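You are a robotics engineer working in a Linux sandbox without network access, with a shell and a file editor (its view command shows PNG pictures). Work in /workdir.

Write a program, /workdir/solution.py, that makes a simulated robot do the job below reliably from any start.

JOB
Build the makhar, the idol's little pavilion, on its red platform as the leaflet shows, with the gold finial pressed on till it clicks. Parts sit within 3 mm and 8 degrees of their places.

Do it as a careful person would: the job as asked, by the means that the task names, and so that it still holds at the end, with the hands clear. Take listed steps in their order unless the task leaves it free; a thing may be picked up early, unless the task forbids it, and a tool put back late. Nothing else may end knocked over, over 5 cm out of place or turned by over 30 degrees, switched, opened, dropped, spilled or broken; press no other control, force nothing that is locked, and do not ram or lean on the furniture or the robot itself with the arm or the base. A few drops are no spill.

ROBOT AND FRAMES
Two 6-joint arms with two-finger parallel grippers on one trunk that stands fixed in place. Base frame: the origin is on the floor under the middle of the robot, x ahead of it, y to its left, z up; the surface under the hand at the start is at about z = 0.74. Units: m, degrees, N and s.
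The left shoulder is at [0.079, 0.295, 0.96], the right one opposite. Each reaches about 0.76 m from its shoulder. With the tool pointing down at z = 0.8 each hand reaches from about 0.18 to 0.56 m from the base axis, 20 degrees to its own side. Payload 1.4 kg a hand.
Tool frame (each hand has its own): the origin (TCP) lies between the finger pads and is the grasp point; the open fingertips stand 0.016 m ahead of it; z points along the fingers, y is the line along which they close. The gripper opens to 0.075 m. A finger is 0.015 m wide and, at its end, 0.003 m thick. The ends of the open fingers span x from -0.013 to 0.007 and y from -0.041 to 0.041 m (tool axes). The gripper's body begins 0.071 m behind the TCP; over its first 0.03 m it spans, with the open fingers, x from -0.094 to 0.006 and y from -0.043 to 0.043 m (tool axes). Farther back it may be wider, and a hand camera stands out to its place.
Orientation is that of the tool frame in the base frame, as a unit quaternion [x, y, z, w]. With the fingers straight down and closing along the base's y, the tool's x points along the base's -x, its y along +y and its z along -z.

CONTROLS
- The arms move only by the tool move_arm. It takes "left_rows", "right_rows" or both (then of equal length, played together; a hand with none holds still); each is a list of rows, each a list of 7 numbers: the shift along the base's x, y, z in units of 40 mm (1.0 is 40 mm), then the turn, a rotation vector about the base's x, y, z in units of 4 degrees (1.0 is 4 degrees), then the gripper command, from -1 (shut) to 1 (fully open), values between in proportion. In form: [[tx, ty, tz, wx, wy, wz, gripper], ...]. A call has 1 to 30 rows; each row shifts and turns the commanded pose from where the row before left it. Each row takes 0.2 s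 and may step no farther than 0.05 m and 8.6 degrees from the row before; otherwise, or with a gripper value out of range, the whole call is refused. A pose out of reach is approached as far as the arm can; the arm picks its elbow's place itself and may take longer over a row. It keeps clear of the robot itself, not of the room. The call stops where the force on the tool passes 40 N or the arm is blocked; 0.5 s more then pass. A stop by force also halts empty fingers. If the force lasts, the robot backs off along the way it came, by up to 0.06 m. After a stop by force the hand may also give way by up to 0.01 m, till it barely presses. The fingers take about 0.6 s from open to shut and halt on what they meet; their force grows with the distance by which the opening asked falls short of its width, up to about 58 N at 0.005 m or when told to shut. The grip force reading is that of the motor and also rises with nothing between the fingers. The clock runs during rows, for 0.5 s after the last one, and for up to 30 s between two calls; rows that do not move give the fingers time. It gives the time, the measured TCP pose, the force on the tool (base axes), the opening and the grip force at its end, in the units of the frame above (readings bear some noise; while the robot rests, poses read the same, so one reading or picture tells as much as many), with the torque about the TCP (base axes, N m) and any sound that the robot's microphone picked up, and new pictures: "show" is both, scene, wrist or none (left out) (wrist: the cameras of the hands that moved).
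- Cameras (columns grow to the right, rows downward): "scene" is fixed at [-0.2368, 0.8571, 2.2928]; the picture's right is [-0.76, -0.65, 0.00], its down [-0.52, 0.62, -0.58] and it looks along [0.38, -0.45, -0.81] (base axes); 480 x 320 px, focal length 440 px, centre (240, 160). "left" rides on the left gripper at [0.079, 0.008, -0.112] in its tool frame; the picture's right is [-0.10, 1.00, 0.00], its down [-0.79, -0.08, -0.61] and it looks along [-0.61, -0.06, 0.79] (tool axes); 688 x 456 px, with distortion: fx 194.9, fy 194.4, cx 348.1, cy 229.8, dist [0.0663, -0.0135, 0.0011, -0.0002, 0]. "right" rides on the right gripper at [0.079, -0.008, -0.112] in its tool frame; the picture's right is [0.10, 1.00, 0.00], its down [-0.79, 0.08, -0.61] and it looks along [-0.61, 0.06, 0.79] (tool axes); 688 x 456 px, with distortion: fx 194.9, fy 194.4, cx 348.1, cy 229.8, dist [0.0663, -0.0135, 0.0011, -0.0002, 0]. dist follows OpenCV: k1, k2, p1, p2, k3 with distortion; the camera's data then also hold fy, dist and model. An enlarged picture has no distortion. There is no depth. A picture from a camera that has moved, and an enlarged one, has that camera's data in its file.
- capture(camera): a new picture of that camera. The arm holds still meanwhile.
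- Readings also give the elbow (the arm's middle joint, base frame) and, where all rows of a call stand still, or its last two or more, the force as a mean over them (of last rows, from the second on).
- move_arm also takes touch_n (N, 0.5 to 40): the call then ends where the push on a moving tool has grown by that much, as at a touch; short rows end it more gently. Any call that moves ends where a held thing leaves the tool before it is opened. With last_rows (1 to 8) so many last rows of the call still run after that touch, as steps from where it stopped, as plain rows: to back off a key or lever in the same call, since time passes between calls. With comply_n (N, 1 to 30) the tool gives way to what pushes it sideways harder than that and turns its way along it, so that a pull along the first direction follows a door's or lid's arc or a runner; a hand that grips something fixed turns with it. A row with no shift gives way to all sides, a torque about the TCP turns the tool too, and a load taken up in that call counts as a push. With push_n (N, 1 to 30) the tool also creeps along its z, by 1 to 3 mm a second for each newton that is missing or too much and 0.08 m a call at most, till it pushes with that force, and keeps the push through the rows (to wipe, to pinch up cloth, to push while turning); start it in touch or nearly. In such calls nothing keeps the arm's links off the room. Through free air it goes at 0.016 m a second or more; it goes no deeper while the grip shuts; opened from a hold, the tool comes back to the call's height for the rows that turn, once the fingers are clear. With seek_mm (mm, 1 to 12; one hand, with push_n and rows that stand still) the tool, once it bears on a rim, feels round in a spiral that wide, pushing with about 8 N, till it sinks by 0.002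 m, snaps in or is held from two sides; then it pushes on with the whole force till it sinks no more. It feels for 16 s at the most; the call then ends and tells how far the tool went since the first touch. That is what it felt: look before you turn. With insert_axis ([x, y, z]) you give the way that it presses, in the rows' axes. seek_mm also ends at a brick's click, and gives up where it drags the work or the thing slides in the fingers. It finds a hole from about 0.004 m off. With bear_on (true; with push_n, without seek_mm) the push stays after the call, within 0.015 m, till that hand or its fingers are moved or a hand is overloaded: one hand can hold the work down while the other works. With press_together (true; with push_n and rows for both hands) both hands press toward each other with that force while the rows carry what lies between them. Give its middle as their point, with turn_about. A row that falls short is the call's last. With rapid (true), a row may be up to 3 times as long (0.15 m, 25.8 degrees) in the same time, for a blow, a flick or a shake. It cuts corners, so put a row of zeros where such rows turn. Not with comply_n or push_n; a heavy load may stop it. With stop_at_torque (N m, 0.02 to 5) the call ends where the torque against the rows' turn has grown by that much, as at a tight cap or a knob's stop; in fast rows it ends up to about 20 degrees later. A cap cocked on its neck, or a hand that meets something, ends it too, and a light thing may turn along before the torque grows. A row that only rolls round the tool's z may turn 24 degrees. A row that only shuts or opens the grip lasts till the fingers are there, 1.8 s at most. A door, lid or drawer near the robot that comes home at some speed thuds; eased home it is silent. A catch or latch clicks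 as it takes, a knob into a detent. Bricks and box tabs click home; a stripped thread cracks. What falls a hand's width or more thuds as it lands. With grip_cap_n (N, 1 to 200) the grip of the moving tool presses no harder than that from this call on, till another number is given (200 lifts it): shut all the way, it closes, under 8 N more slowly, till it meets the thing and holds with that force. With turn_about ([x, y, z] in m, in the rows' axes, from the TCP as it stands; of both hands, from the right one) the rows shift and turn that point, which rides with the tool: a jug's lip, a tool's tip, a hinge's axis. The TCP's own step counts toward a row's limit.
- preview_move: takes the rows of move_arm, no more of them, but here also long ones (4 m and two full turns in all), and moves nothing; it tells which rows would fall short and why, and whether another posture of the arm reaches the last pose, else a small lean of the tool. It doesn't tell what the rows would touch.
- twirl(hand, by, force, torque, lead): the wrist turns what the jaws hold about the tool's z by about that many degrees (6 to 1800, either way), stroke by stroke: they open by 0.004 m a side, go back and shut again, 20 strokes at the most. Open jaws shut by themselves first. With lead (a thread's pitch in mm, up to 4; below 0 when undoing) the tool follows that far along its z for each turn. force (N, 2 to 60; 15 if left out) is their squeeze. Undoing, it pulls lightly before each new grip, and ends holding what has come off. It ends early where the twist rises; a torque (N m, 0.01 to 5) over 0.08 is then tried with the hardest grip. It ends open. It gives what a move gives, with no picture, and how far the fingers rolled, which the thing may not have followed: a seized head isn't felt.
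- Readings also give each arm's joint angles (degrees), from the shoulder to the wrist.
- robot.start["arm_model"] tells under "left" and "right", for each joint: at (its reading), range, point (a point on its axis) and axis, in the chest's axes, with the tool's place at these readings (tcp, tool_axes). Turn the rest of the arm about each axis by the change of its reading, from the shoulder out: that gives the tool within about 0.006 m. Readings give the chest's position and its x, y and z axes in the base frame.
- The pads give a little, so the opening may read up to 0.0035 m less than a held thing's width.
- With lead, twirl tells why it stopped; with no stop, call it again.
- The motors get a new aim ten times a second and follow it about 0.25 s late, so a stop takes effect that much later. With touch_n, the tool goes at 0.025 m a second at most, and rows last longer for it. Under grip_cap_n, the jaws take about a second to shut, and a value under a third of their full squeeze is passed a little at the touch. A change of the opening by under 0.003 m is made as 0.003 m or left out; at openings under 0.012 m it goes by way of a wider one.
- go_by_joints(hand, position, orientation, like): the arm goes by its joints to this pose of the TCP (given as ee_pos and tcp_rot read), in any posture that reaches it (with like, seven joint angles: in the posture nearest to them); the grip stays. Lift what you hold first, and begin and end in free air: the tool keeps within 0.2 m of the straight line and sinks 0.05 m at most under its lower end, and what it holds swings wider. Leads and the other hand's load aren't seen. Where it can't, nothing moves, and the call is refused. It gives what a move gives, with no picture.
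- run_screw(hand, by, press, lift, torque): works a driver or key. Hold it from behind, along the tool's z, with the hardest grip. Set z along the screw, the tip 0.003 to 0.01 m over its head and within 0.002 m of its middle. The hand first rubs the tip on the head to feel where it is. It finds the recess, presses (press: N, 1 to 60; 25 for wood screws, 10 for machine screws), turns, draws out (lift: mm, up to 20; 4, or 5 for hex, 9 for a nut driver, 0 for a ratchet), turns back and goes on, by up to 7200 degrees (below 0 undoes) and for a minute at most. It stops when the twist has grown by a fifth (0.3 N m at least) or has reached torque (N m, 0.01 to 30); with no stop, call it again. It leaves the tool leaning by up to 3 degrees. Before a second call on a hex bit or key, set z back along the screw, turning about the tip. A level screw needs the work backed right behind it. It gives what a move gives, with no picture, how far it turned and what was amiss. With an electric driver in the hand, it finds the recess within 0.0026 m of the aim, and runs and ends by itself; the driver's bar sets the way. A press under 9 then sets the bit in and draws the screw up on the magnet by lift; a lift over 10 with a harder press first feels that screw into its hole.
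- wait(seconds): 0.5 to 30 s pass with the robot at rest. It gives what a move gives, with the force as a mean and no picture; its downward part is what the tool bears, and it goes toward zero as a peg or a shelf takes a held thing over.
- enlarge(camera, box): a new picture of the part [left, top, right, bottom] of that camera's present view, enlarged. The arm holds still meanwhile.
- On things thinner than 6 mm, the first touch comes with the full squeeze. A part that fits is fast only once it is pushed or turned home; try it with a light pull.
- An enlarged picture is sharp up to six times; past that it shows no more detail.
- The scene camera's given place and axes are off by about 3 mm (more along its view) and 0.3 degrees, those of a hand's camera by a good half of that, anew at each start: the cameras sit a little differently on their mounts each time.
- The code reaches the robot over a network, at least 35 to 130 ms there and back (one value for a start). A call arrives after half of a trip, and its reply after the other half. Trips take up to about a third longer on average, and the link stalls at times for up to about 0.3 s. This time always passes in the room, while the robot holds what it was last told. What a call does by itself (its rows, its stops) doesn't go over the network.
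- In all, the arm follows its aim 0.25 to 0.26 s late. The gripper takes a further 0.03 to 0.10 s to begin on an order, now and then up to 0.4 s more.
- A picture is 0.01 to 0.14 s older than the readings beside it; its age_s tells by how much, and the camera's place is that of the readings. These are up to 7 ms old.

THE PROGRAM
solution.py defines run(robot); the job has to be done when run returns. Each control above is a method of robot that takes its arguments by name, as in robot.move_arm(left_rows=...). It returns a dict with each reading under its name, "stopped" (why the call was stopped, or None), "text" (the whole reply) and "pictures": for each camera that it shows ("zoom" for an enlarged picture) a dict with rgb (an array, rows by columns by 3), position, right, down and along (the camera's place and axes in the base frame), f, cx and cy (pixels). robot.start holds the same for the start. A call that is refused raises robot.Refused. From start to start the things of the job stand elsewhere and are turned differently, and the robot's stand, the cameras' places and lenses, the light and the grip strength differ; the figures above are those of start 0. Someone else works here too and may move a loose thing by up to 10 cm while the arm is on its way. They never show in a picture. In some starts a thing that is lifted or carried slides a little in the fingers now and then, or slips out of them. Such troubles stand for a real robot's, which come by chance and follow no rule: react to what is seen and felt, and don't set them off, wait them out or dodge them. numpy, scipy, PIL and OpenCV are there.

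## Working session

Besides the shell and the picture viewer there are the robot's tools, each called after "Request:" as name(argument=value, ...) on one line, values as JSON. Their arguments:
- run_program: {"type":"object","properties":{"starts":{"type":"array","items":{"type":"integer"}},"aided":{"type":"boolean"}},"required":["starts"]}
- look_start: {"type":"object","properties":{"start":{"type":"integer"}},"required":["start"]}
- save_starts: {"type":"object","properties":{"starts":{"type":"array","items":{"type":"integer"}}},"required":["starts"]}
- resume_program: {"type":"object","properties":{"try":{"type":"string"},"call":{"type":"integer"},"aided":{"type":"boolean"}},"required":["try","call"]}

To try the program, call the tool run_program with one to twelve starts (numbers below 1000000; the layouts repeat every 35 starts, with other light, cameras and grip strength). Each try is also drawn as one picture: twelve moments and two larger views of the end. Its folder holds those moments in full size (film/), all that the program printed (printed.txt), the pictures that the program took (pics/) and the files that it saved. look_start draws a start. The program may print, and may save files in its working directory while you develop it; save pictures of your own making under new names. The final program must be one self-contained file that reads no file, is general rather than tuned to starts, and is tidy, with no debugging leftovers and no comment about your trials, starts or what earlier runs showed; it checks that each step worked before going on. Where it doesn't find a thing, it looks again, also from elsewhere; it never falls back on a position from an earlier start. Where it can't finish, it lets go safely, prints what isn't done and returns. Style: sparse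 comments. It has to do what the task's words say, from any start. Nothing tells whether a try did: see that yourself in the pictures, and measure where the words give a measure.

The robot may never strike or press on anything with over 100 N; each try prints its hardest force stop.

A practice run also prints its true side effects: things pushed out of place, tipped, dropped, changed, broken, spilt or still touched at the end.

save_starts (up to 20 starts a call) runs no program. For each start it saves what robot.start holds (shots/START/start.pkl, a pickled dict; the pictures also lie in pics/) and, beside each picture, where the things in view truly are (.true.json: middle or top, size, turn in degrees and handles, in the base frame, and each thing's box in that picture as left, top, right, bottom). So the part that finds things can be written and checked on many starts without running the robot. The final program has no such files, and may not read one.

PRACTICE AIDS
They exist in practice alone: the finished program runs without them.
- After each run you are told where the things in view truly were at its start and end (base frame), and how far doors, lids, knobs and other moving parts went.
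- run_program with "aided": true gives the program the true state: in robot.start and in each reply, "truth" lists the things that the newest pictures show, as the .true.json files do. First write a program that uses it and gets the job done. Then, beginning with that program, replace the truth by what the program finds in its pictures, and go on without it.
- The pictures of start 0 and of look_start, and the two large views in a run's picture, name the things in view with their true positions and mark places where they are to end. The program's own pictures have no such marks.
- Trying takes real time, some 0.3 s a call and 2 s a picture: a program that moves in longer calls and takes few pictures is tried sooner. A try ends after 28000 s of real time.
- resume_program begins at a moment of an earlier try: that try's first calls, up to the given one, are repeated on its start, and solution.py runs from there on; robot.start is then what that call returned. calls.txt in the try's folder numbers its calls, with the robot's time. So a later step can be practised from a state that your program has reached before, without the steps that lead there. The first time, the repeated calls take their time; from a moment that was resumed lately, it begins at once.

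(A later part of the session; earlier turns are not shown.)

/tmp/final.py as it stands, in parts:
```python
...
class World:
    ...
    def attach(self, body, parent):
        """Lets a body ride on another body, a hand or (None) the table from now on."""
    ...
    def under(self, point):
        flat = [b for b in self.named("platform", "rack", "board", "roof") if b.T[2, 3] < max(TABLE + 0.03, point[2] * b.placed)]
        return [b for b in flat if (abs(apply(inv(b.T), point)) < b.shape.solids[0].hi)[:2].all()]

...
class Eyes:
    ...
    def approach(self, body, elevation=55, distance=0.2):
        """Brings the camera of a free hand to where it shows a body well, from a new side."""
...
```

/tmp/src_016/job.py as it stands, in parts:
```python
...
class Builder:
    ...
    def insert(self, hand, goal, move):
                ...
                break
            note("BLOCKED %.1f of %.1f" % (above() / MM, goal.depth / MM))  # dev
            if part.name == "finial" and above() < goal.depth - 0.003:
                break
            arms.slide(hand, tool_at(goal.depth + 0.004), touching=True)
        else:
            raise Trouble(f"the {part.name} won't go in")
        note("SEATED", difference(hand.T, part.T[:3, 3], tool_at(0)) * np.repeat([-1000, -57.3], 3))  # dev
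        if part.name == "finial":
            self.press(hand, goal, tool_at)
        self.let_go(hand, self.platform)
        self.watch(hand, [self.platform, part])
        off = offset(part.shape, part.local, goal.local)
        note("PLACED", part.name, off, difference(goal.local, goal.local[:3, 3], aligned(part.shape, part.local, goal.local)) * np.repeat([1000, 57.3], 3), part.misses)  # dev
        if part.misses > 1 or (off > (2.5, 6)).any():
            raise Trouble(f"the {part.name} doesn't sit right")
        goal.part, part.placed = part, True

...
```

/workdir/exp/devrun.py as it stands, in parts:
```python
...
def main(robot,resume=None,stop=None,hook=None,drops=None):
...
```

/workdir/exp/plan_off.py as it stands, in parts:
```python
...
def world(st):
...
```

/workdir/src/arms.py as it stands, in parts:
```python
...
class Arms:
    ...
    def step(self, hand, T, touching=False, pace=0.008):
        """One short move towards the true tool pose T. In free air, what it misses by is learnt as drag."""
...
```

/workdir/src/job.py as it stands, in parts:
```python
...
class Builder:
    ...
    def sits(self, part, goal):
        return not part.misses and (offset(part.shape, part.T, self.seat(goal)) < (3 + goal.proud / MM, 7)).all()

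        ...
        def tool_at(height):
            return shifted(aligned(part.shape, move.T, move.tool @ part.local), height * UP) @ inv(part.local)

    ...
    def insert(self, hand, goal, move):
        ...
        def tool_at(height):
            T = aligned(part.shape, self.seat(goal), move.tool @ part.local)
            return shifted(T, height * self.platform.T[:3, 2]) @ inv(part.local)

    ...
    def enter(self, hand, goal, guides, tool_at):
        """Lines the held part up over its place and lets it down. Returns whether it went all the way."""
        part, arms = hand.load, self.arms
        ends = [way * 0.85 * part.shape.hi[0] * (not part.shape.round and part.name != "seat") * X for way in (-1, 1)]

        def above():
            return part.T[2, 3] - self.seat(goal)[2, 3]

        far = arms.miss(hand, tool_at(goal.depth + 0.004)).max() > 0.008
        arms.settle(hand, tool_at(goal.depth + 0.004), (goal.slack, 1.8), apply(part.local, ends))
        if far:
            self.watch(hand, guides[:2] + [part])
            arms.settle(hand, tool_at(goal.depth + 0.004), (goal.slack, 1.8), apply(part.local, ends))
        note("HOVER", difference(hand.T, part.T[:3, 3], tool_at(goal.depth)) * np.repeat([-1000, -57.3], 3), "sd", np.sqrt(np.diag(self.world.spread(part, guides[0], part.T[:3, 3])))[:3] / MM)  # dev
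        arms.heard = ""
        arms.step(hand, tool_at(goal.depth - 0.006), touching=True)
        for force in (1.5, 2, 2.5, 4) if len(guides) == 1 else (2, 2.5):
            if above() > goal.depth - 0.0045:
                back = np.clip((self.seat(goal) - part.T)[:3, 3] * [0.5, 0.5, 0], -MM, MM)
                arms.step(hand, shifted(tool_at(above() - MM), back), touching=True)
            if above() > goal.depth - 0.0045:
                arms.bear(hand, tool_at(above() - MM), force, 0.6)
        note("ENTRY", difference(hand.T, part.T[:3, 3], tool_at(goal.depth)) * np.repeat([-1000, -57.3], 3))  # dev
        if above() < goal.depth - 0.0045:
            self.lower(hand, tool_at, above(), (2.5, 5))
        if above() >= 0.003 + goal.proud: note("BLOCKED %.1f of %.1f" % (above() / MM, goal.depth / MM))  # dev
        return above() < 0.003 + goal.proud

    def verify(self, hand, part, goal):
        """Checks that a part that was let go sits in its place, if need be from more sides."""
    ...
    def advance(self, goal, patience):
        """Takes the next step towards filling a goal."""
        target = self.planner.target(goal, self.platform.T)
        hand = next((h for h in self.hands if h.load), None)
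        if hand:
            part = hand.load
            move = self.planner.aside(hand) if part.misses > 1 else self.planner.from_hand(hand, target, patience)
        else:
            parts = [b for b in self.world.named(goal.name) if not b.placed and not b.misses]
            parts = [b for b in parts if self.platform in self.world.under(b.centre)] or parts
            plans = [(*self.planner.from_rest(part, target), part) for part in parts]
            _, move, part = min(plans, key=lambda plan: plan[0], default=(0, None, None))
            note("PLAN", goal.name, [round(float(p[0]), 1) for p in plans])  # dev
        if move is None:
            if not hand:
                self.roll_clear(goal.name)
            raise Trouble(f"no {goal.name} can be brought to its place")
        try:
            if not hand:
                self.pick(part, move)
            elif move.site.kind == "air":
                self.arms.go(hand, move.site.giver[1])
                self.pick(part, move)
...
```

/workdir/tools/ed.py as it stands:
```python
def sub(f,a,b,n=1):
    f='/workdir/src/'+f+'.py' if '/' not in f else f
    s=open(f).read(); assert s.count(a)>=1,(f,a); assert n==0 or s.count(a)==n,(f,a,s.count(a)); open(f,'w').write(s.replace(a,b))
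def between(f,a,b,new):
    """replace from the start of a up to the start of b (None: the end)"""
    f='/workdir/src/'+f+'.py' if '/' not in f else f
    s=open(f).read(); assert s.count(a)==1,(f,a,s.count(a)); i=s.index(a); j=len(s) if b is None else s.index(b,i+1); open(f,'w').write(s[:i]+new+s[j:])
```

View /tmp/a.png

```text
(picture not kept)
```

```bash
cd /workdir; cat src/eyes.py
```

```text
from arms import *
from contextlib import suppress

# tool position, heading and lean of the left hand; the right hand's are mirrored
TOUR = [(0.30, 0.28, 1.02, 0, 15), (0.29, 0.09, 1.0, -10, 20), (0.42, 0.14, 1.03, -45, 30), (0.46, 0.34, 1.04, 15, 30),
        (0.36, 0.50, 1.0, 50, 5), (0.27, 0.36, 0.98, -40, -5)]
WIDE = np.array([[70, 0], [618, 363]])
KIT = {"platform": 1, "roof": 1, "rack": 1, "board": 1, "leaflet": 1, "back panel": 1, "arch": 2, "pillar": 4, "beam": 2,
       "railing": 2, "seat": 1, "orange dome": 1, "green dome": 1, "corner dome": 4, "finial": 1}
YELLOWS = ("seat", "corner dome", "finial")
FAMILY = [RED, ORANGE, YELLOW, YELLOW, GREEN, CREAM, WOOD, HOLE, BLACK]
CUBE = box(1, 1, (-1, 1))


def on_table(points):
    return (points[..., 0] > 0.16) & (points[..., 0] < 0.86) & (abs(points[..., 1]) < 0.85)


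def white_balance(picture):
    """Gains that give the table top its usual colour."""
    u = np.stack(grid(np.arange(0, picture.size[0], 4), np.arange(0, picture.size[1] // 2, 4)), 1)
    spots = picture.on_plane(u, TABLE)
    u = u[on_table(spots) & (spots[:, 0] > 0.3)]
    c = picture.rgb[u[:, 1], u[:, 0]] + 1.0
    c = c[(c.max(1) < 248) & (c.min(1) > 0.62 * c.max(1))]
    if len(c) < 100:
        return np.ones(3)
    c = c[c[:, 2] > 0.6 * np.percentile(c[:, 2], 90)]
    gains = np.clip([1.04, 1, 0.89] / np.median(c / c[:, 1:2], 0), 0.85, 1.18)
    return gains / gains.min()


@lru_cache(None)
def postures(name):
    """Many easy tool poses over the table."""
    q = np.random.default_rng(1).uniform(LOW, HIGH, (60000, 6)) * [0.75, 0.7, 1, 1, 0.6, 0.85]
    T = forward(BASE[name], q[strain(q) < 0.7])
    return T[(abs(T[:, 2, 3] - 1.02) < 0.2) & (T[:, 0, 3] > 0.18) & (T[:, 2, 2] < 0.2) & (T[:, 0, 2] > -0.5)]


class Eyes:
    def __init__(self, arms):
        self.arms, self.robot, self.world = arms, arms.robot, arms.world
        self.recent, self.moment = [], None
        for hand in self.world.hands.values():
            hand.lens = self.robot.start["pictures"][hand.name]
            hand.mount, hand.mount_known = inv(hand.read) @ camera_pose(hand.lens), False
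            hand.finder = Picture(hand.lens, hand.camera)
            hand.gains = white_balance(hand.finder)

    def tour(self, hand):
        side = np.sign(hand.base[1])
        return [tool_pose([x, side * y, z], side * rad(yaw), rad(lean)) for x, y, z, yaw, lean in TOUR]

    def frame(self, hand, points):
        """The box round some points in the hand camera's own, distorted picture."""
        p, lens = apply(inv(hand.camera), points), hand.lens
        xy = np.clip(p[:, :2] / np.maximum(p[:, 2:], 0.01), -1.7, 1.7)
        r2 = np.minimum((xy ** 2).sum(1, keepdims=True), 3.5)
        u = lens["f"] * xy * (1 + lens["dist"][0] * r2 + lens["dist"][1] * r2 ** 2) + [lens["cx"], lens["cy"]]
        return np.clip([u.min(0) - 3, u.max(0) + 3], 0, hand.finder.size)

    def shoot(self, hand, need):
        """An enlarged picture that covers the box `need`; one that was taken since the last move may serve."""
        if self.moment is not self.arms.reply:
            self.recent, self.moment = [], self.arms.reply
        size = hand.finder.size
        half = size / 2 * max(1 / 6, *(need[1] - need[0]) / size)
        for taker, (lo, hi), picture in self.recent:
            if taker is hand and (lo <= need[0]).all() and (hi >= need[1]).all() and hi[0] - lo[0] < 3 * half[0]:
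                picture.T = hand.camera
                return picture
        middle = np.clip(need.mean(0), half, size - half)
        cut = np.array([np.floor(middle - half), np.ceil(middle + half)]).clip(0, size)
        reply = self.robot.enlarge(camera=hand.name, box=[int(v) for v in cut.ravel()])
        picture = Picture(reply["pictures"]["zoom"], hand.camera, hand.gains)
        picture.number = keep.shots, hand.gains; keep.shots += 1  # dev
        self.recent = [(hand, cut, picture)] + self.recent[:5]
        return picture

    def check_mount(self, hand):
        """Corrects the camera's place on the hand by where it sees the fingertips."""
        if not hand.mount_known and hand.width > OPEN - 0.4 * MM:
            picture = self.shoot(hand, self.frame(hand, apply(hand.T, box(20, 58, (-20, 26), (-5, 0)) * MM)))
            picture.T = hand.mount
            fit = picture.fit(JAWS, np.eye(4), np.diag(loose(2.5, 0.03)), [])
            note("MOUNT", hand.name, round(fit.quality, 2), fit.T[:3, 3] / MM)  # dev
            if fit.quality > 0.75:
                hand.mount, hand.mount_known = inv(fit.T) @ hand.mount, True

    def sees(self, hand, body):
        """The points of a body's outline that are in view, and their share of the whole."""
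        eye = hand.camera[:3, 3]
        points = apply(body.T, body.shape.edges(apply(inv(body.T), eye))[:, :3])
        points = points[::1 + len(points) // 60]
        hand.finder.T = hand.camera
        u = hand.finder.project(points)[0]
        seen = (abs(u - hand.finder.c) < 0.45 * hand.finder.size).all(1)
        seen &= first_hit(eye, unit(points - eye), self.world.screens(hand, body.centre, body))[0] > norm(points - eye, axis=1) - 0.003
        return points[seen], seen.mean()

    def viewpoint(self, hand, bodies, elevation, unlike, distance=0.2, keep_off=None):
        """A tool pose that shows some bodies well, from another side than the places `unlike`."""
        target, now = np.mean([b.centre for b in bodies], 0), hand.T
        tools = np.concatenate([[now], postures(hand.name)])
        cameras = tools @ hand.mount
        to = target - cameras[:, :3, 3]
        x, y, z = np.einsum("nij,ni->jn", cameras[:, :3, :3], unit(to))
        reach = distance + 0.7 * max(b.shape.radius for b in bodies)
        cost = (np.log(norm(to, axis=1) / reach) / 0.5) ** 2 + 1.5 * x ** 2 + 3 * (y + 0.3) ** 2 + 9 * (z < 0.6)
        cost += ((deg(np.arcsin(-unit(to)[:, 2])) - elevation) / 28) ** 2 + sum(1.5 * (unit(to) @ unit(target - p)) ** 2 for p in unlike)
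        q, route = joints(hand.root, tools, stretch=True), self.arms.route(hand)
        cost[1:] += 0.3 + 1.2 * route.length(q[1:], q[0])
        route.others = route.others if keep_off is None else keep_off.reshape(-1, 4)
        order = np.argsort(cost)[:150]
        best = np.inf, None
        for k in order[route.gaps(q[order])[0].min(1) > 0.03]:
            if cost[k] < best[0]:
                hand.T = tools[k]
                best = min(best, (cost[k] + 5 * np.mean([(1 - self.sees(hand, b)[1]) ** 2 for b in bodies]), k))
        hand.T = now
        return best[0], None if best[1] is None else tools[best[1]]

    def visit(self, hand, T):
        """Takes a camera to a pose. If there's no way there, the view from where it got to has to do."""
        hand.jaw = hand.jaw if hand.load else OPEN
        with suppress(Trouble):
            if T is not None and norm(T - hand.T) > 0.01:
                self.arms.go(hand, T)

    def approach(self, body, elevation=55, distance=0.2):
        """Brings the camera of a free hand to where it shows a body well, from a new side."""
        free = [hand for hand in self.world.hands.values() if not hand.load]
        views = [(*self.viewpoint(hand, [body], elevation, body.views[-3:], distance), hand) for hand in free]
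        _, T, hand = min(views, key=lambda view: view[0])
        self.visit(hand, T)
        body.views.append(hand.camera[:3, 3])
        return hand

    def look(self, hand, body):
        """Measures a body. Returns whether it is there; None if it's out of view."""
        points, share = self.sees(hand, body)
        if share < 0.2 or len(points) < 4:
            return None
        if body.name == "back panel" and isinstance(body.parent, Body):
            self.world.loosen(body, loose(0.1, [3, 0, 0]), body.T)  # it rocks in its slot
        margin = 3 * np.sqrt(np.diag(self.world.spread(body, hand))[:3]) + 0.004
        picture = self.shoot(hand, self.frame(hand, (points[:, None] + margin * CUBE).reshape(-1, 3)))
        before = body.T, hand.T  # dev
        fit = self.world.track(picture, hand, body)
        fit.shape = body.shape  # dev
        note("LOOK", hand.name, body.name, "share %.2f n %d q %.2f s %.0f" % (share, fit.count, fit.quality, fit.surprise), difference(before[0], apply(before[0], body.shape.centre), fit.T) * np.repeat([1000, 57.3], 3), getattr(fit, "shaken", "") if fit.good else "MISS", keep(picture, fit))  # dev
        if not fit.good and (share < 0.45 or fit.count < 30 or norm(body.centre - picture.T[:3, 3]) > 0.55):
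            return None
        body.misses += not fit.good
        return fit.good or (None if fit.quality > 0.4 and body.hits > 1 else False)

    def relocate(self, part):
        """Finds a held part that has slid far down in the fingers."""
        hand, poses = self.approach(part, 20), shifted(part.T, -np.arange(0, 0.09, 0.01)[:, None] * UP)
        picture = self.shoot(hand, self.frame(hand, np.vstack([apply(T, 1.2 * part.shape.corners) for T in poses])))
        fits = [picture.fit(part.shape, T, np.diag(loose(4, 8)), self.world.screens(hand, part.centre, part)) for T in poses]
        fit = max(fits, key=lambda f: (f.quality - 0.55) * f.count)
        note("RELOCATE", part.name, round(fit.quality, 2), difference(part.T, part.centre, fit.T) * np.repeat([1000, 57.3], 3))  # dev
        self.world.put(part, fit.T if fit.quality > 0.55 else poses[2], loose(4, 5), part.parent)
        for watcher in (part.parent, hand):
            self.look(watcher, part)

    def blobs(self, hand, paint, level, thin=False):
        """Where on a level lie patches of a paint that no known thing explains, and their areas."""
        picture, grain = self.shoot(hand, WIDE), (1, 1) if thin else (3, 3)
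        mask = (cv2.blur(PAINTS[THIN_RED if thin else paint, colour_index(picture.rgb)], grain) > (0.8 if paint == WOOD else 0.45)).astype(np.uint8)
        u = np.argwhere(mask)[:, ::-1]
        spots = picture.on_plane(u, level + 0.012)
        stray = ~on_table(spots) if level == TABLE else norm(spots - self.world.named("roof")[0].T[:3, 3], axis=1) > 0.13
        mask[u[stray, 1], u[stray, 0]] = 0
        for shape, T in self.world.things(*[b for b in self.world.bodies if b.doubtful]):
            for solid in shape.solids:
                corners, z = picture.project(apply(T, solid.points))
                if z.min() > 0.01 and (FAMILY[solid.paint] == paint or solid.paint == CREAM and paint in (YELLOW, RED)):
                    hull = cv2.convexHull(np.rint(corners).astype(np.int32))
                    cv2.polylines(cv2.fillConvexPoly(mask, hull, 0), [hull], True, 0, 3)
        mask = cv2.morphologyEx(mask, cv2.MORPH_CLOSE, np.ones((3, 3)))
        mask = cv2.morphologyEx(mask, cv2.MORPH_OPEN, np.ones(grain))
        labels, found = cv2.connectedComponents(mask)[1], []
        for k in np.flatnonzero(np.bincount(labels.ravel()) > 3)[1:]:
            u = np.argwhere(labels == k)[:, ::-1]
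            spots = picture.on_plane(u, level + 0.012)
            spot = np.average(spots, 0, picture.project(spots)[1] ** 3)
            ray = spot - picture.T[:3, 3]
            found.append((spot, len(u) * (ray @ picture.T[:3, 2]) ** 3 / norm(ray) / picture.f ** 2))
        return sorted(found, key=lambda blob: -blob[1])

    def trials(self, hand, spot, shape):
        """Fits of a shape in its resting poses on the ray to `spot`."""
        eye, fixed = hand.camera[:3, 3], shape.name in FIXTURES

        def along(height):
            return eye + (spot - eye) * (height - eye[2]) / (spot[2] - eye[2])

        grounds = [TABLE if fixed else self.world.ground(along(spot[2] + 0.008) + 0.6 * shape.radius * out) for out in spokes(5)]
        grounds += [TABLE + 0.012] * 5 * (not fixed and not self.world.named("board" if spot[1] > 0 else "rack"))
        ground, uneven, poses = np.mean(grounds), np.ptp(grounds) > 0.003 or shape.name == "arch", []
        for k, T in enumerate(shape.rests):
            yaws = np.arange(0, 360 if k else 360 / len(symmetries(shape)), 20 if shape.radius < 0.03 else 10 if k else 7.5)
            yaws = {"rack": [0], "board": [0], "leaflet": [-98, -90, -82]}.get(shape.name, yaws)
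            poses.append(pose(along(ground + apply(T, shape.middle)[2]) * [1, 1, 0] + ground * UP, yaw=rad(yaws)) @ T)
        corners = np.vstack([apply(T, shape.middle + 1.35 * (shape.corners - shape.middle)) for T in np.vstack(poses)])
        picture = self.shoot(hand, self.frame(hand, corners))
        k = int(np.log2(max(shape.radius * picture.f / picture.project(spot)[1] / 13, 1)))
        exact = fixed and shape.name != "leaflet"
        variances = loose(0.2, [0.1, 0.1, 6]) if exact else loose(5, 9) if uneven else loose(1, [2, 2, 9])
        variances[:2] = max(0.015, shape.radius / 6) ** 2
        prior = np.linalg.inv(np.diag(variances) + self.world.spread(hand, None, spot))
        rough = [sorted((picture.sweep(shape, T, k) for T in group), key=lambda found: -found[0])[:3] for group in poses]
        passes = [(j, 9) for j in range(max(k - 2, 1), -1, -1)] + [(0, 5)]
        screens = self.world.screens(hand, spot, *[b for b in self.world.bodies if b.doubtful or b.parent and fixed])
        starts = [T for group in rough for rank, (score, T) in enumerate(group) if score >= (0.85 if rank else 0.5) * max(g[0][0] for g in rough)]
        tilts = [0 * UP] + list(rad(13) * spokes(6)) * (uneven and not shape.round)
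        for T, tilt in [(T, tilt) for T in starts for tilt in tilts]:
            fit = picture.refine(shape, T, prior, np.r_[0, 0, 0, tilt], screens, passes)
            fit.quality *= fit.count > 0.6 * len(picture.outline(shape, fit.T, [], 3)[0])
            if shape.name == "seat" and abs(fit.T[2, 2]) > 0.7:
                fit.quality *= picture.speckled(apply(fit.T, shape.centre) + 0.009 * UP, 0.016) == (fit.T[2, 2] > 0)
            fit.shape, fit.guess, fit.variances = shape, T, variances
            fit.picture = picture  # dev
            yield fit

    def fallen_pillars(self, hand, level):
        """Fits of a pillar that lies with its three red rings on unexplained patches."""
        shape, variances, eye = SHAPES["pillar"], loose(8, 6), hand.camera[:3, 3]
        rings = [spot for spot, area in self.blobs(hand, RED, level, thin=True) if area < 4e-4][:40]
        for a, b in [(a, b) for a in rings for b in rings if 0.085 < norm(a - b) < 0.135 and norm(rings - (a + b) / 2, axis=1).min() < 0.006]:
            a, b = (eye + (p - eye) * min(1, 0.099 / norm(a - b)) for p in (a, b))
            T = pose(a + 0.007 * unit(a + b - 2 * eye), Rotation.align_vectors([b - a], [UP])[0].as_matrix()) @ pose(-0.0237 * UP)
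            picture = self.shoot(hand, self.frame(hand, np.vstack([p + 0.03 * CUBE for p in apply(T, [shape.lo, shape.hi])])))
            fit = picture.fit(shape, T, np.diag(variances), self.world.screens(hand, a, *[b for b in self.world.bodies if b.doubtful]))
            fit.shape, fit.guess, fit.variances = shape, T, variances
            fit.picture = picture  # dev
            yield fit

    def identify(self, hand, spot, shapes):
        return self.adopt(hand, [fit for shape in shapes for fit in self.trials(hand, spot, shape)])

    def adopt(self, hand, fits):
        """Adds the best of some fits to the known things, if it is good."""
        if not fits:
            return None
        fit = max(fits, key=lambda f: (f.quality - 0.45 - 0.003 * f.surprise + 0.05 * (f.T[2, 2] > 0.8)) * f.count)
        name, world = fit.shape.name, self.world
        note("IDENT", hand.name, fit.T[:3, 3].round(3), name, "n %d q %.2f s %.0f tilt %.0f" % (fit.count, fit.quality, fit.surprise, deg(np.arccos(min(1, fit.T[2, 2])))), {s.name: round(float(max(f.quality for f in fits if f.shape is s)), 2) for s in {f.shape for f in fits}}, keep(fit.picture, fit))  # dev
        if fit.quality < 0.63 or fit.count < 30 or fit.surprise > 40 or not (fit.shape.round or name in self.missing()):
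            return None
        body = world.add(name, fit.T if name == "leaflet" else fit.guess, fit.variances)
        if name != "leaflet":
            world.sighted(body, hand, fit)
        for old in sorted([b for b in world.bodies if b.doubtful], key=lambda b: norm(b.centre - body.centre)):
            same = FAMILY[old.shape.paint] == FAMILY[body.shape.paint] and norm(old.centre - body.centre) < 0.02
            if same or old.name == name and len(world.named(name)) > KIT[name]:
                world.forget(old, body)
        if name == "rack":
            parts = [world.add(part, body.T @ pose(np.array([x, y, z]) * MM, yaw=rad(yaw)), loose([1.5, 1.5, 0.5], 0.7), body)
                     for part, x, y, z, yaw in RACK_PLACES]
            self.confirm(hand, parts)
            if sum(b.hits - 2 * b.misses for b in parts) < 2:
                for wrong in set(parts + [body]) & set(world.bodies):
                    world.forget(wrong)
        return body

    def missing(self):
        return [name for name, count in KIT.items() if sum(not b.doubtful for b in self.world.named(name)) < count]

    def confirm(self, hand, bodies):
        """Measures some bodies, and forgets those that are mostly missed."""
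        for body in sorted(bodies, key=lambda b: list(KIT).index(b.name)):
            bears = body.placed or any(b.parent is body for b in self.world.bodies)
            if body.name != "leaflet" and self.look(hand, body) is False and body.misses > max(2 * body.hits - 2, 1) and not bears:
                note("FORGET", body.name)  # dev
                self.world.forget(body)

    def search(self, hand, level=TABLE):
        """Looks for the missing things in what this hand's camera shows now."""
        if "pillar" in self.missing() and self.world.named("rack"):
            self.adopt(hand, list(self.fallen_pillars(hand, level)))
        for turn_, paint in enumerate((RED, WOOD, RED, ORANGE, GREEN, YELLOW)):
            names = [name for name in KIT if FAMILY[SHAPES[name].paint] == paint and (turn_ or name == "platform")]
            for spot, area in self.blobs(hand, paint, level)[:9] if set(names) & set(self.missing()) else ():
                barred = ["rack" if spot[1] > 0 else "board"] + [name for name in FIXTURES if name not in self.missing()]
                barred += [place[0] for place in RACK_PLACES if not self.world.named("rack")]
                shapes = [SHAPES[name] for name in names if 0.25 < area / SHAPES[name].area < 2.6 and name not in barred]
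                if any(s.name in self.missing() for s in shapes) and norm(spot - hand.camera[:3, 3]) < 0.66 + 8 * area:
                    self.identify(hand, spot, shapes)

    def survey(self, needed):
        """Tours the table with the free hands until each needed thing has been seen from two places."""
        for k in range(len(TOUR)):
            for hand in [hand for hand in self.world.hands.values() if not hand.load]:
                if k > (len(needed) > 2) and not needed & set(self.missing()) and all(b.hits > 1 or b.name == "leaflet" for b in self.world.bodies):
                    return
                self.visit(hand, self.tour(hand)[k])
                note("TOUR", hand.name, k, self.missing() if k else "")  # dev
                self.check_mount(hand)
                loose_ = [b for b in self.world.bodies if not b.placed and not isinstance(b.parent, Hand)]
                self.confirm(hand, [b for b in loose_ if b.hits < 3 or b.misses or b.name in ("platform", "roof", "rack")])
                self.search(hand)

    def inspect(self, body):
        """Tells from close by what a small yellow part is, and which way up."""
        hand = self.approach(body)
        body.misses += 1
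        found = self.identify(hand, body.centre, [SHAPES[name] for name in YELLOWS if (name == "seat") == (body.name == "seat")])
        if found:
            found.views, found.hits = body.views, body.hits + 1
        else:
            body.misses -= 1
            self.confirm(hand, [body])

    def take_stock(self, *needed):
        """Searches until the needed things are found: first where they were last, then all over the table."""
        world, needed = self.world, set(needed)
        for again in range(3):
            for body in [b for b in world.bodies if b.doubtful] * 2:
                if body in world.bodies and body.doubtful:
                    hand = self.approach(body, 65, 0.32)
                    self.confirm(hand, {body, *world.named("platform")})
                    self.search(hand)
            for roof in world.named("roof"):
                if roof.placed and needed & set(self.missing()):
                    self.search(self.approach(roof, 35), roof.T[2, 3] + 0.006)
            if needed & set(self.missing()):
                self.survey(needed)
            unsure = again and set(YELLOWS) & set(self.missing())
            for body in sorted(world.named(*YELLOWS), key=lambda b: b.centre[1]):
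                if body.parent is None and body in world.bodies and not body.doubtful and (unsure or not body.views):
                    self.inspect(body)
            if not needed & set(self.missing()):
                return
```

```bash
cd /workdir; grep -H "FINAL" runs/02[2-7]*/out.txt | grep -v "FINAL \[\]" | cut -c1-260; grep -c "FINAL \[\]" runs/02[2-7]*/out.txt | grep -v ":0" | wc -l; grep -h "TEXT" runs/02[2-7]*/out.txt | grep -o "heard[^]]*" | sort | uniq -c
```

```text
runs/022_start17/out.txt:1038 FINAL [('arch', 1, array([0.58, 0.46]))]
runs/022_start7/out.txt:1362 FINAL [('back panel', 1, array([0.56, 0.36]))]
30
     30 heard: snap'
      1 heard: thud'
```

```bash
cd /workdir; cat src/world.py
```

```text
from sight import *
from scipy.linalg import block_diag


def skew(p):
    return np.array([[0, -p[2], p[1]], [p[2], 0, -p[0]], [-p[1], p[0], 0]])


def about(point, R=np.eye(3)):
    """Takes a twist about `point`, in the axes R, to one about the room's origin."""
    return np.block([[R, skew(point) @ R], [np.zeros((3, 3)), R]])


def loose(shift, turn):
    """Variances of a twist from its spreads in mm and degrees."""
    return np.r_[np.broadcast_to(shift, 3) * MM, rad(np.broadcast_to(turn, 3))] ** 2


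class Body:
    def __init__(self, shape, slots):
        self.shape, self.name, self.slots = shape, shape.name, slots
        self.parent, self.local = None, np.eye(4)
        self.placed, self.hits, self.misses, self.views = False, 0, 0, []

    @property
    def T(self):
        return self.local if self.parent is None else self.parent.T @ self.local

    @property
    def centre(self):
        return apply(self.T, self.shape.centre)

    @property
    def doubtful(self):
        sure = self.placed or self.shape.paint == WOOD or isinstance(self.parent, Hand)
        return self.misses > (self.name in FIXTURES and self.hits > 2) and not sure

    def give(self, amount):
        """Variances of a twist that moves its outer parts by so many mm."""
        return loose(amount, min(deg(amount * MM / self.shape.radius), 10))

    def axes(self):
        return about(self.T[:3, 3], np.eye(3) if self.parent is None else self.parent.T[:3, :3])

    def twist(self, size):
        J = np.zeros((6, size)) if self.parent is None else self.parent.twist(size)
        J[:, self.slots] = self.axes()
        return J

    def nudge(self, d):
        self.local = moved(self.local, self.local[:3, 3], d)


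class Hand:
    """An arm's readings and a linear model of how its true pose differs from them."""

    # wander, joint zeros, sag, play, the arm's mount, the tool's mount
    WANDER = loose(0.6, 0.12)
    SPREAD = np.r_[WANDER, rad([0.5, 0.8, 0.8, 2.5, 2, 2]) ** 2, rad([0.35] * 5) ** 2, rad([0.04] * 6) ** 2, loose([9, 5, 4], 0.5), loose(3, 1.0)]
    USUAL = np.r_[np.zeros(12), rad([0.35, 0.15, 0.6, 0.45, 0]), rad([-0.14, -0.04, 0, -0.02, -0.08, -0.03]), np.zeros(4), rad(-0.6), np.zeros(7)]

    def __init__(self, name, slots):
        self.name, self.slots, self.base = name, slots, BASE[name]
        self.error = self.USUAL
        self.q, self.play, self.width = None, np.zeros(6), 0.075
        self.load, self.held, self.mount, self.shunned = None, 0.0, None, []

    @property
    def root(self):
        return self.base + self.error[23:26]

    @property
    def camera(self):
        return self.T @ self.mount

    def take(self, reply):
        self.read = pose(reply[self.name + "_ee_pos"], Rotation.from_quat(reply[self.name + "_tcp_rot"]).as_matrix())
        self.width = reply[self.name + "_width"]
        a = reply[self.name + "_joint angles"]
        way = -1 if self.name == "left" else 1
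        q = rad([way * a[0], a[1], a[3], a[4], way * (90 - a[5]), way * a[6]])
        travel = np.zeros(6) if self.q is None else q - self.q
        self.q, self.play = q, np.clip(self.play + travel / rad(0.2), -1, 1)
        self.features = self.terms(q)
        self.nudge(0)
        return abs(travel).max()

    def levers(self, q):
        """The tool's twist for a turn of each joint, and how much weight each joint bears."""
        elbow, wrist, hub, p, R = frames(self.base, q)
        side = np.array([-np.sin(q[0]), np.cos(q[0]), 0])
        axes = np.array([UP, side, side, side, unit(np.cross(hub - wrist, side)), R[:, 2]])
        pivots = np.array([self.base, self.base + SHOULDER * np.cross(side, UP), elbow, wrist, hub, hub])
        palm = hub + 0.07 * R[:, 2] + 0.01 * R[:, 0]
        weights = np.array([palm, (palm + wrist + elbow) / 3, (palm + wrist) / 2, palm, palm, palm])
        load = (np.cross(weights - pivots, -UP) * axes).sum(1) / [1, 0.3, 0.3, 0.15, 0.1, 0.05]
        return np.vstack([np.cross(axes, p - pivots).T, axes.T]), load

    def terms(self, q):
        (J, load), (p, R) = self.levers(q), frames(self.base, q)[3:]
        return np.hstack([np.eye(6), J, (J * load)[:, 1:], J * self.play, about(self.base - p), about(np.zeros(3), R)])

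    def nudge(self, d):
        self.error = self.error + d
        self.T = moved(self.read, self.read[:3, 3], self.features @ self.error)

    def joints_for(self, T, least=11):
        """The joint readings at which the tool truly has the pose T, with the elbow bent by at least so many degrees."""
        q, read = self.q, T
        for base in (self.root, self.base, self.base, self.base):
            found = joints(base, read, stretch=True, least=least)
            q = np.clip(found, LOW, HIGH)
            read = read @ inv(moved(read, read[:3, 3], self.terms(found) @ self.error)) @ T
        return q

    def twist(self, size):
        J = np.zeros((6, size))
        J[:, self.slots] = about(self.T[:3, 3]) @ self.features
        return J

    def pieces(self):
        return [(PALM, self.T)] + [(FINGERS[way], self.T @ pose([0, way * self.width / 2, 0])) for way in (-1, 1)]


class World:
    """A Kalman filter over the errors of both arms and the poses of all things."""

    def __init__(self):
        self.cov, self.bodies, self.spare = np.zeros((0, 0)), [], []
        self.hands = {name: Hand(name, self.grow(Hand.SPREAD)) for name in HANDS}

    def grow(self, variances):
        n = len(self.cov)
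        self.cov = np.pad(self.cov, (0, len(variances)))
        slots = np.arange(n, len(self.cov))
        self.cov[slots, slots] = variances
        return slots

    def add(self, name, T, variances, parent=None):
        body = Body(SHAPES[name], self.spare.pop() if self.spare else self.grow(variances))
        self.bodies.append(body)
        self.put(body, T, variances, parent)
        return body

    def forget(self, body, heir=None):
        for other in self.bodies:
            if other.parent is body:
                other.parent = heir
        self.bodies.remove(body)
        self.spare.append(body.slots)

    def named(self, *names):
        return [b for b in self.bodies if b.name in names]

    def things(self, *without):
        return [(b.shape, b.T) for b in self.bodies if b not in without] + [(TRUNK, np.eye(4))]

    def other(self, hand):
        return next(h for h in self.hands.values() if h is not hand)

    def put(self, body, T, variances, parent=None):
        body.parent, body.local = parent, T if parent is None else inv(parent.T) @ T
        self.cov[body.slots] = self.cov[:, body.slots] = 0
        self.cov[body.slots, body.slots] = variances

    def attach(self, body, parent):
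        """Lets a body ride on another body, a hand or (None) the table from now on."""
        n, T = len(self.cov), body.T
        J = body.twist(n) - (0 if parent is None else parent.twist(n))
        body.parent, body.local = parent, T if parent is None else inv(parent.T) @ T
        change = np.eye(n)
        change[body.slots] = np.linalg.solve(body.axes(), J)
        self.cov = change @ self.cov @ change.T

    def loosen(self, body, variances, frame=None):
        A = np.eye(6) if frame is None else np.linalg.solve(body.axes(), about(frame[:3, 3], frame[:3, :3]))
        self.cov[np.ix_(body.slots, body.slots)] += (A * variances) @ A.T

    def take(self, reply):
        for hand in self.hands.values():
            travel = hand.take(reply)
            keep = np.exp(-travel / rad(25)) * (0.97 if travel > rad(0.15) else 0.998)
            s = hand.slots[:6]
            self.cov[s] *= keep
            self.cov[:, s] *= keep
            self.cov[s, s] += (1 - keep ** 2) * Hand.WANDER
            hand.error[:6] *= keep
            hand.nudge(0)

    def relative(self, body, other, centre):
        n = len(self.cov)
        return about(-centre) @ (body.twist(n) - (0 if other is None else other.twist(n)))

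    def spread(self, body, other=None, centre=None):
        H = self.relative(body, other, body.centre if centre is None else centre)
        return H @ self.cov @ H.T

    def measure(self, body, other, T, info, centre=None):
        """Takes in that `body` was found at T, as seen from `other` where that is believed to be."""
        seen = T if other is None else inv(other.T) @ T
        centre = body.centre if centre is None else centre
        total = np.zeros(len(self.cov))
        for _ in range(3):
            H = self.relative(body, other, centre)
            gain = self.cov @ H.T @ np.linalg.solve(np.eye(6) + info @ H @ self.cov @ H.T, info)
            step = gain @ (difference(body.T, centre, seen if other is None else other.T @ seen) + H @ total) - total
            total += step
            for thing in self.bodies + list(self.hands.values()):
                thing.nudge(step[thing.slots])
            if abs(step).max() < 0.004:
                break
        self.cov -= gain @ H @ self.cov
        self.cov = (self.cov + self.cov.T) / 2

    def screens(self, hand, point, *without):
        """All that can hide something at `point` from a hand's camera."""
        things = self.things(*without, *[b for b in self.under(point) if b.name != "rack" and not any(w.parent for w in without)])
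        for h in self.hands.values():
            things += h.pieces() + ([] if h is hand else [(STALK, h.T)])
        return things

    def sighted(self, body, hand, fit):
        """Takes in a fit. Its distance is only as good as the part's size is known."""
        ray = np.r_[body.centre - hand.camera[:3, 3], 0, 0, 0] * 0.1 * MM / body.shape.radius
        noise = np.outer(ray, ray) + np.diag(body.give(1.2 if body.shape.paint == WOOD else 0.1) * [1, 1, 1, 4, 4, 4])
        info = np.linalg.solve(np.eye(6) + fit.info @ noise, fit.info)
        d = difference(body.T, body.centre, fit.T)
        for amount in (0.4, 0.8, 1.5, 3, 6, 12):
            if d @ np.linalg.solve(np.eye(6) + info @ self.spread(body, hand), info @ d) < 22:
                break
            self.shake(body, amount)
            self.cov[hand.slots[:6], hand.slots[:6]] += 0.4 * Hand.WANDER * (body.parent is not hand)
            fit.shaken = amount  # dev
        self.measure(body, hand, fit.T, info)
        body.hits, body.misses = body.hits + 1, 0

    def shake(self, body, amount):
        """Allows for a body having moved by about so many mm."""
        if isinstance(body.parent, Hand):
            self.loosen(body, body.give(amount) * [1, 0.02, 1, 0.05, 1, 0.05], body.parent.T)
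        else:
            self.loosen(body, body.give(amount) * ([1, 1, 0, 0, 0, 1] if body.name in FIXTURES else 1), pose(body.centre))

    def clamp(self, body, hand, spot, axis):
        """Takes in that the fingers have centred a body at `spot` and lined up its `axis`."""
        self.shake(body, 1)
        self.attach(body, hand)
        hand.load, hand.held, line = body, hand.width, hand.T[:3, 1]
        self.loosen(body, loose([0, 3, 0], [3, 0, 3]), pose(spot, hand.T[:3, :3]))
        if body.shape.round or body.name == "roof":
            axis = unit(np.cross(np.cross(body.T[:3, 2], line), body.T[:3, 2]))
        d = np.r_[(hand.T[:3, 3] - spot) @ line * line, np.cross(axis, line)]
        across = np.outer(line, line)
        info = block_diag(across / (0.25 * MM) ** 2, (np.eye(3) - across) / rad(3 if "dome" in body.name or body.name == "finial" else 0.6) ** 2)
        self.measure(body, hand, moved(body.T, spot, d), info, spot)

    def track(self, picture, hand, body):
        """Fits a body where it's believed to be, and farther round if that fails."""
        picture.T, keep, best = hand.camera, np.eye(6), None
        keep[3:, 3:] -= np.outer(body.T[:3, 2], body.T[:3, 2]) * body.shape.round
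        spread, screens = self.spread(body, hand), self.screens(hand, body.centre, body)
        for amount, doubt in ((0.3, 0), (2, 0.08), (6, 0.13)):
            fit = picture.fit(body.shape, body.T, keep @ (spread + np.diag(body.give(amount))) @ keep, screens)
            taken = any(norm(apply(fit.T, body.shape.centre) - b.centre) < 0.012 for b in self.named(body.name) if b is not body)
            fit.worth = fit.quality - doubt * (1 + (body.placed or body.name == "platform")) - 0.002 * fit.surprise - taken
            best = fit if best is None or fit.worth > best.worth and fit.count > 0.7 * best.count else best
            if best.worth > 0.68 or best.count < 30:
                break
        if body.name == "platform" and body.hits < 6:
            turned = picture.fit(body.shape, best.T @ turn(UP, 180), spread + np.diag(body.give(0.3)), screens)
            if turned.quality > best.quality + 0.03:
                body.local, turned.worth, best = body.local @ turn(UP, 180), best.worth + turned.quality - best.quality, turned
        best.good = bool(best.worth > 0.52)
        if best.good:
            self.sighted(body, hand, best)
        return best

    def under(self, point):
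        flat = [b for b in self.named("platform", "rack", "board", "roof") if b.T[2, 3] < max(TABLE + 0.03, point[2] * b.placed)]
        return [b for b in flat if (abs(apply(inv(b.T), point)) < b.shape.solids[0].hi)[:2].all()]

    def ground(self, point, *without):
        return max([b.T[2, 3] + b.shape.solids[0].hi[2] for b in self.under(point) if b not in without] + [TABLE])

    def rest(self, body):
        """Takes in that a body lies still on its ground, if that agrees with what was seen."""
        if body.shape.round:
            body.local = body.local @ pose(yaw=np.arctan2(body.T[2, 1], body.T[2, 0]))
        middle, noise = apply(body.T, body.shape.middle), loose(0.5, 0.7)[2:5]
        spread = self.spread(body, None, middle)[2:5, 2:5] + np.diag(noise)
        for T in (T @ turn(UP, angle) for T in body.shape.rests for angle in (0, 180)):
            up = body.T[:3, :3] @ T[2, :3]
            d = np.r_[0, 0, self.ground(middle, body) + apply(T, body.shape.middle)[2] - middle[2], np.cross(up, UP)]
            if up[2] > 0 and d[2:5] @ np.linalg.solve(spread, d[2:5]) < 16:
                return self.measure(body, None, moved(body.T, middle, d), np.diag(np.r_[0, 0, 1 / noise, 0]), middle)
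```

```bash
cd /workdir; cat exp/sol_drop.py exp/cp.py; python - <<'E'
import sys; sys.path.insert(0,'tools')
from ed import *
sub('job','''        arms.heard = ""
        arms.step(hand, tool_at(goal.depth - 0.006)''','''        if part.name == "finial":
            arms.heard = ""
        arms.step(hand, tool_at(goal.depth - 0.006)''')
sub('job','''            parts = [b for b in parts if self.platform in self.world.under(b.centre)] or parts
''','''            parts = [b for b in parts if self.platform in self.world.under(b.centre)] or parts
            for part in parts:
                if self.sits(part, goal):
                    self.world.attach(part, self.platform)
                    return self.verify(self.eyes.approach(part, 25), part, goal)
''')
E
```

```text
import sys,os
sys.path.insert(0,'/workdir/exp')
import devrun
def run(robot):
    s=int(os.getcwd().split('start')[-1])
    devrun.main(robot,drops={58:{'roof':2,'green dome':2},67:{'back panel':2,'arch':3,'orange dome':3,'finial':2}}.get(s))
import sys,pickle,glob,time; sys.path[:0]=['/workdir/src','/workdir/exp']
from job import *
np.set_printoptions(precision=3,suppress=True,linewidth=160)
def load(run,n): return pickle.load(open(f'/workdir/runs/{run}/cp{n}.pkl','rb'))[0]
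def lean(T): return round(deg(np.arccos(-T[2,2])))
def full(site,things):
    """check every option"""
    for h in range(2):
        g,s=np.nonzero((site.cost[h]<np.inf)&~site.checked[h]); n=len(g)
        for k in range(0,n,50): site.check(h,g[k:k+50],s[k:k+50],things)
        print(site.kind,HANDS[h],'reach',n,'free',(site.cost[h]<np.inf).sum(),'best %.1f'%site.cost[h].min(), 'widths',sorted(set((site.grasps.widths[(site.cost[h]<np.inf).any(1)]*1000).round())))
    return site
def why(site,W,part,h=0,top=6):
    """the least bad options and what they hit"""
    g,s=np.nonzero(site.cost[h]<np.inf)
    if not len(g): print('no reach'); return
    at,lifted,back=site.stages(site.tools(g,s))
    q=joints(site.roots[h],np.stack([at,(at+back)/2,back,at,(at+lifted)/2,lifted]))
    balls=arm_balls(site.roots[h],np.nan_to_num(q),tool_balls(np.repeat([site.opening(g),site.grasps.widths[g]-MM],3,0)))
    bodies=[b for b in W.bodies if b is not part]
    G=np.array([gaps(balls,[(b.shape,b.T)],floor=0).min(0) for b in bodies]+[gaps(balls,[]).min(0),gaps(balls,[(TRUNK,np.eye(4))],floor=0).min(0)])
    names=[b.name for b in bodies]+['table','trunk']
    for k in np.argsort(-G.min((0,2)))[:top]:
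        print('lean',lean(at[k]),'z',at[k][:3,2],'x',at[k][:3,0],[(names[j],round(G[j,k].min()/MM,1),(TOOL[G[j,k].argmin(),:3]/MM).round().tolist() if G[j,k].argmin()<len(TOOL) else 'link%d'%(G[j,k].argmin()-len(TOOL))) for j in np.argsort(G[:,k].min(1))[:2]])
```

```bash
cd /workdir; cat > exp/sol_drop.py <<'E'
import sys,os
sys.path.insert(0,'/workdir/exp')
import devrun
def run(robot):
    s=int(os.getcwd().split('start')[-1])
    devrun.main(robot,stop='roof' if s%35==19 else None,drops={44:{'seat':3,'railing':3,'beam':3,'corner dome':3},67:{'back panel':2,'arch':3,'orange dome':3,'finial':2},48:{'pillar':2,'back panel':3,'finial':3}}.get(s))
E
cp exp/sol_drop.py solution.py
```

```text
(no output)
```

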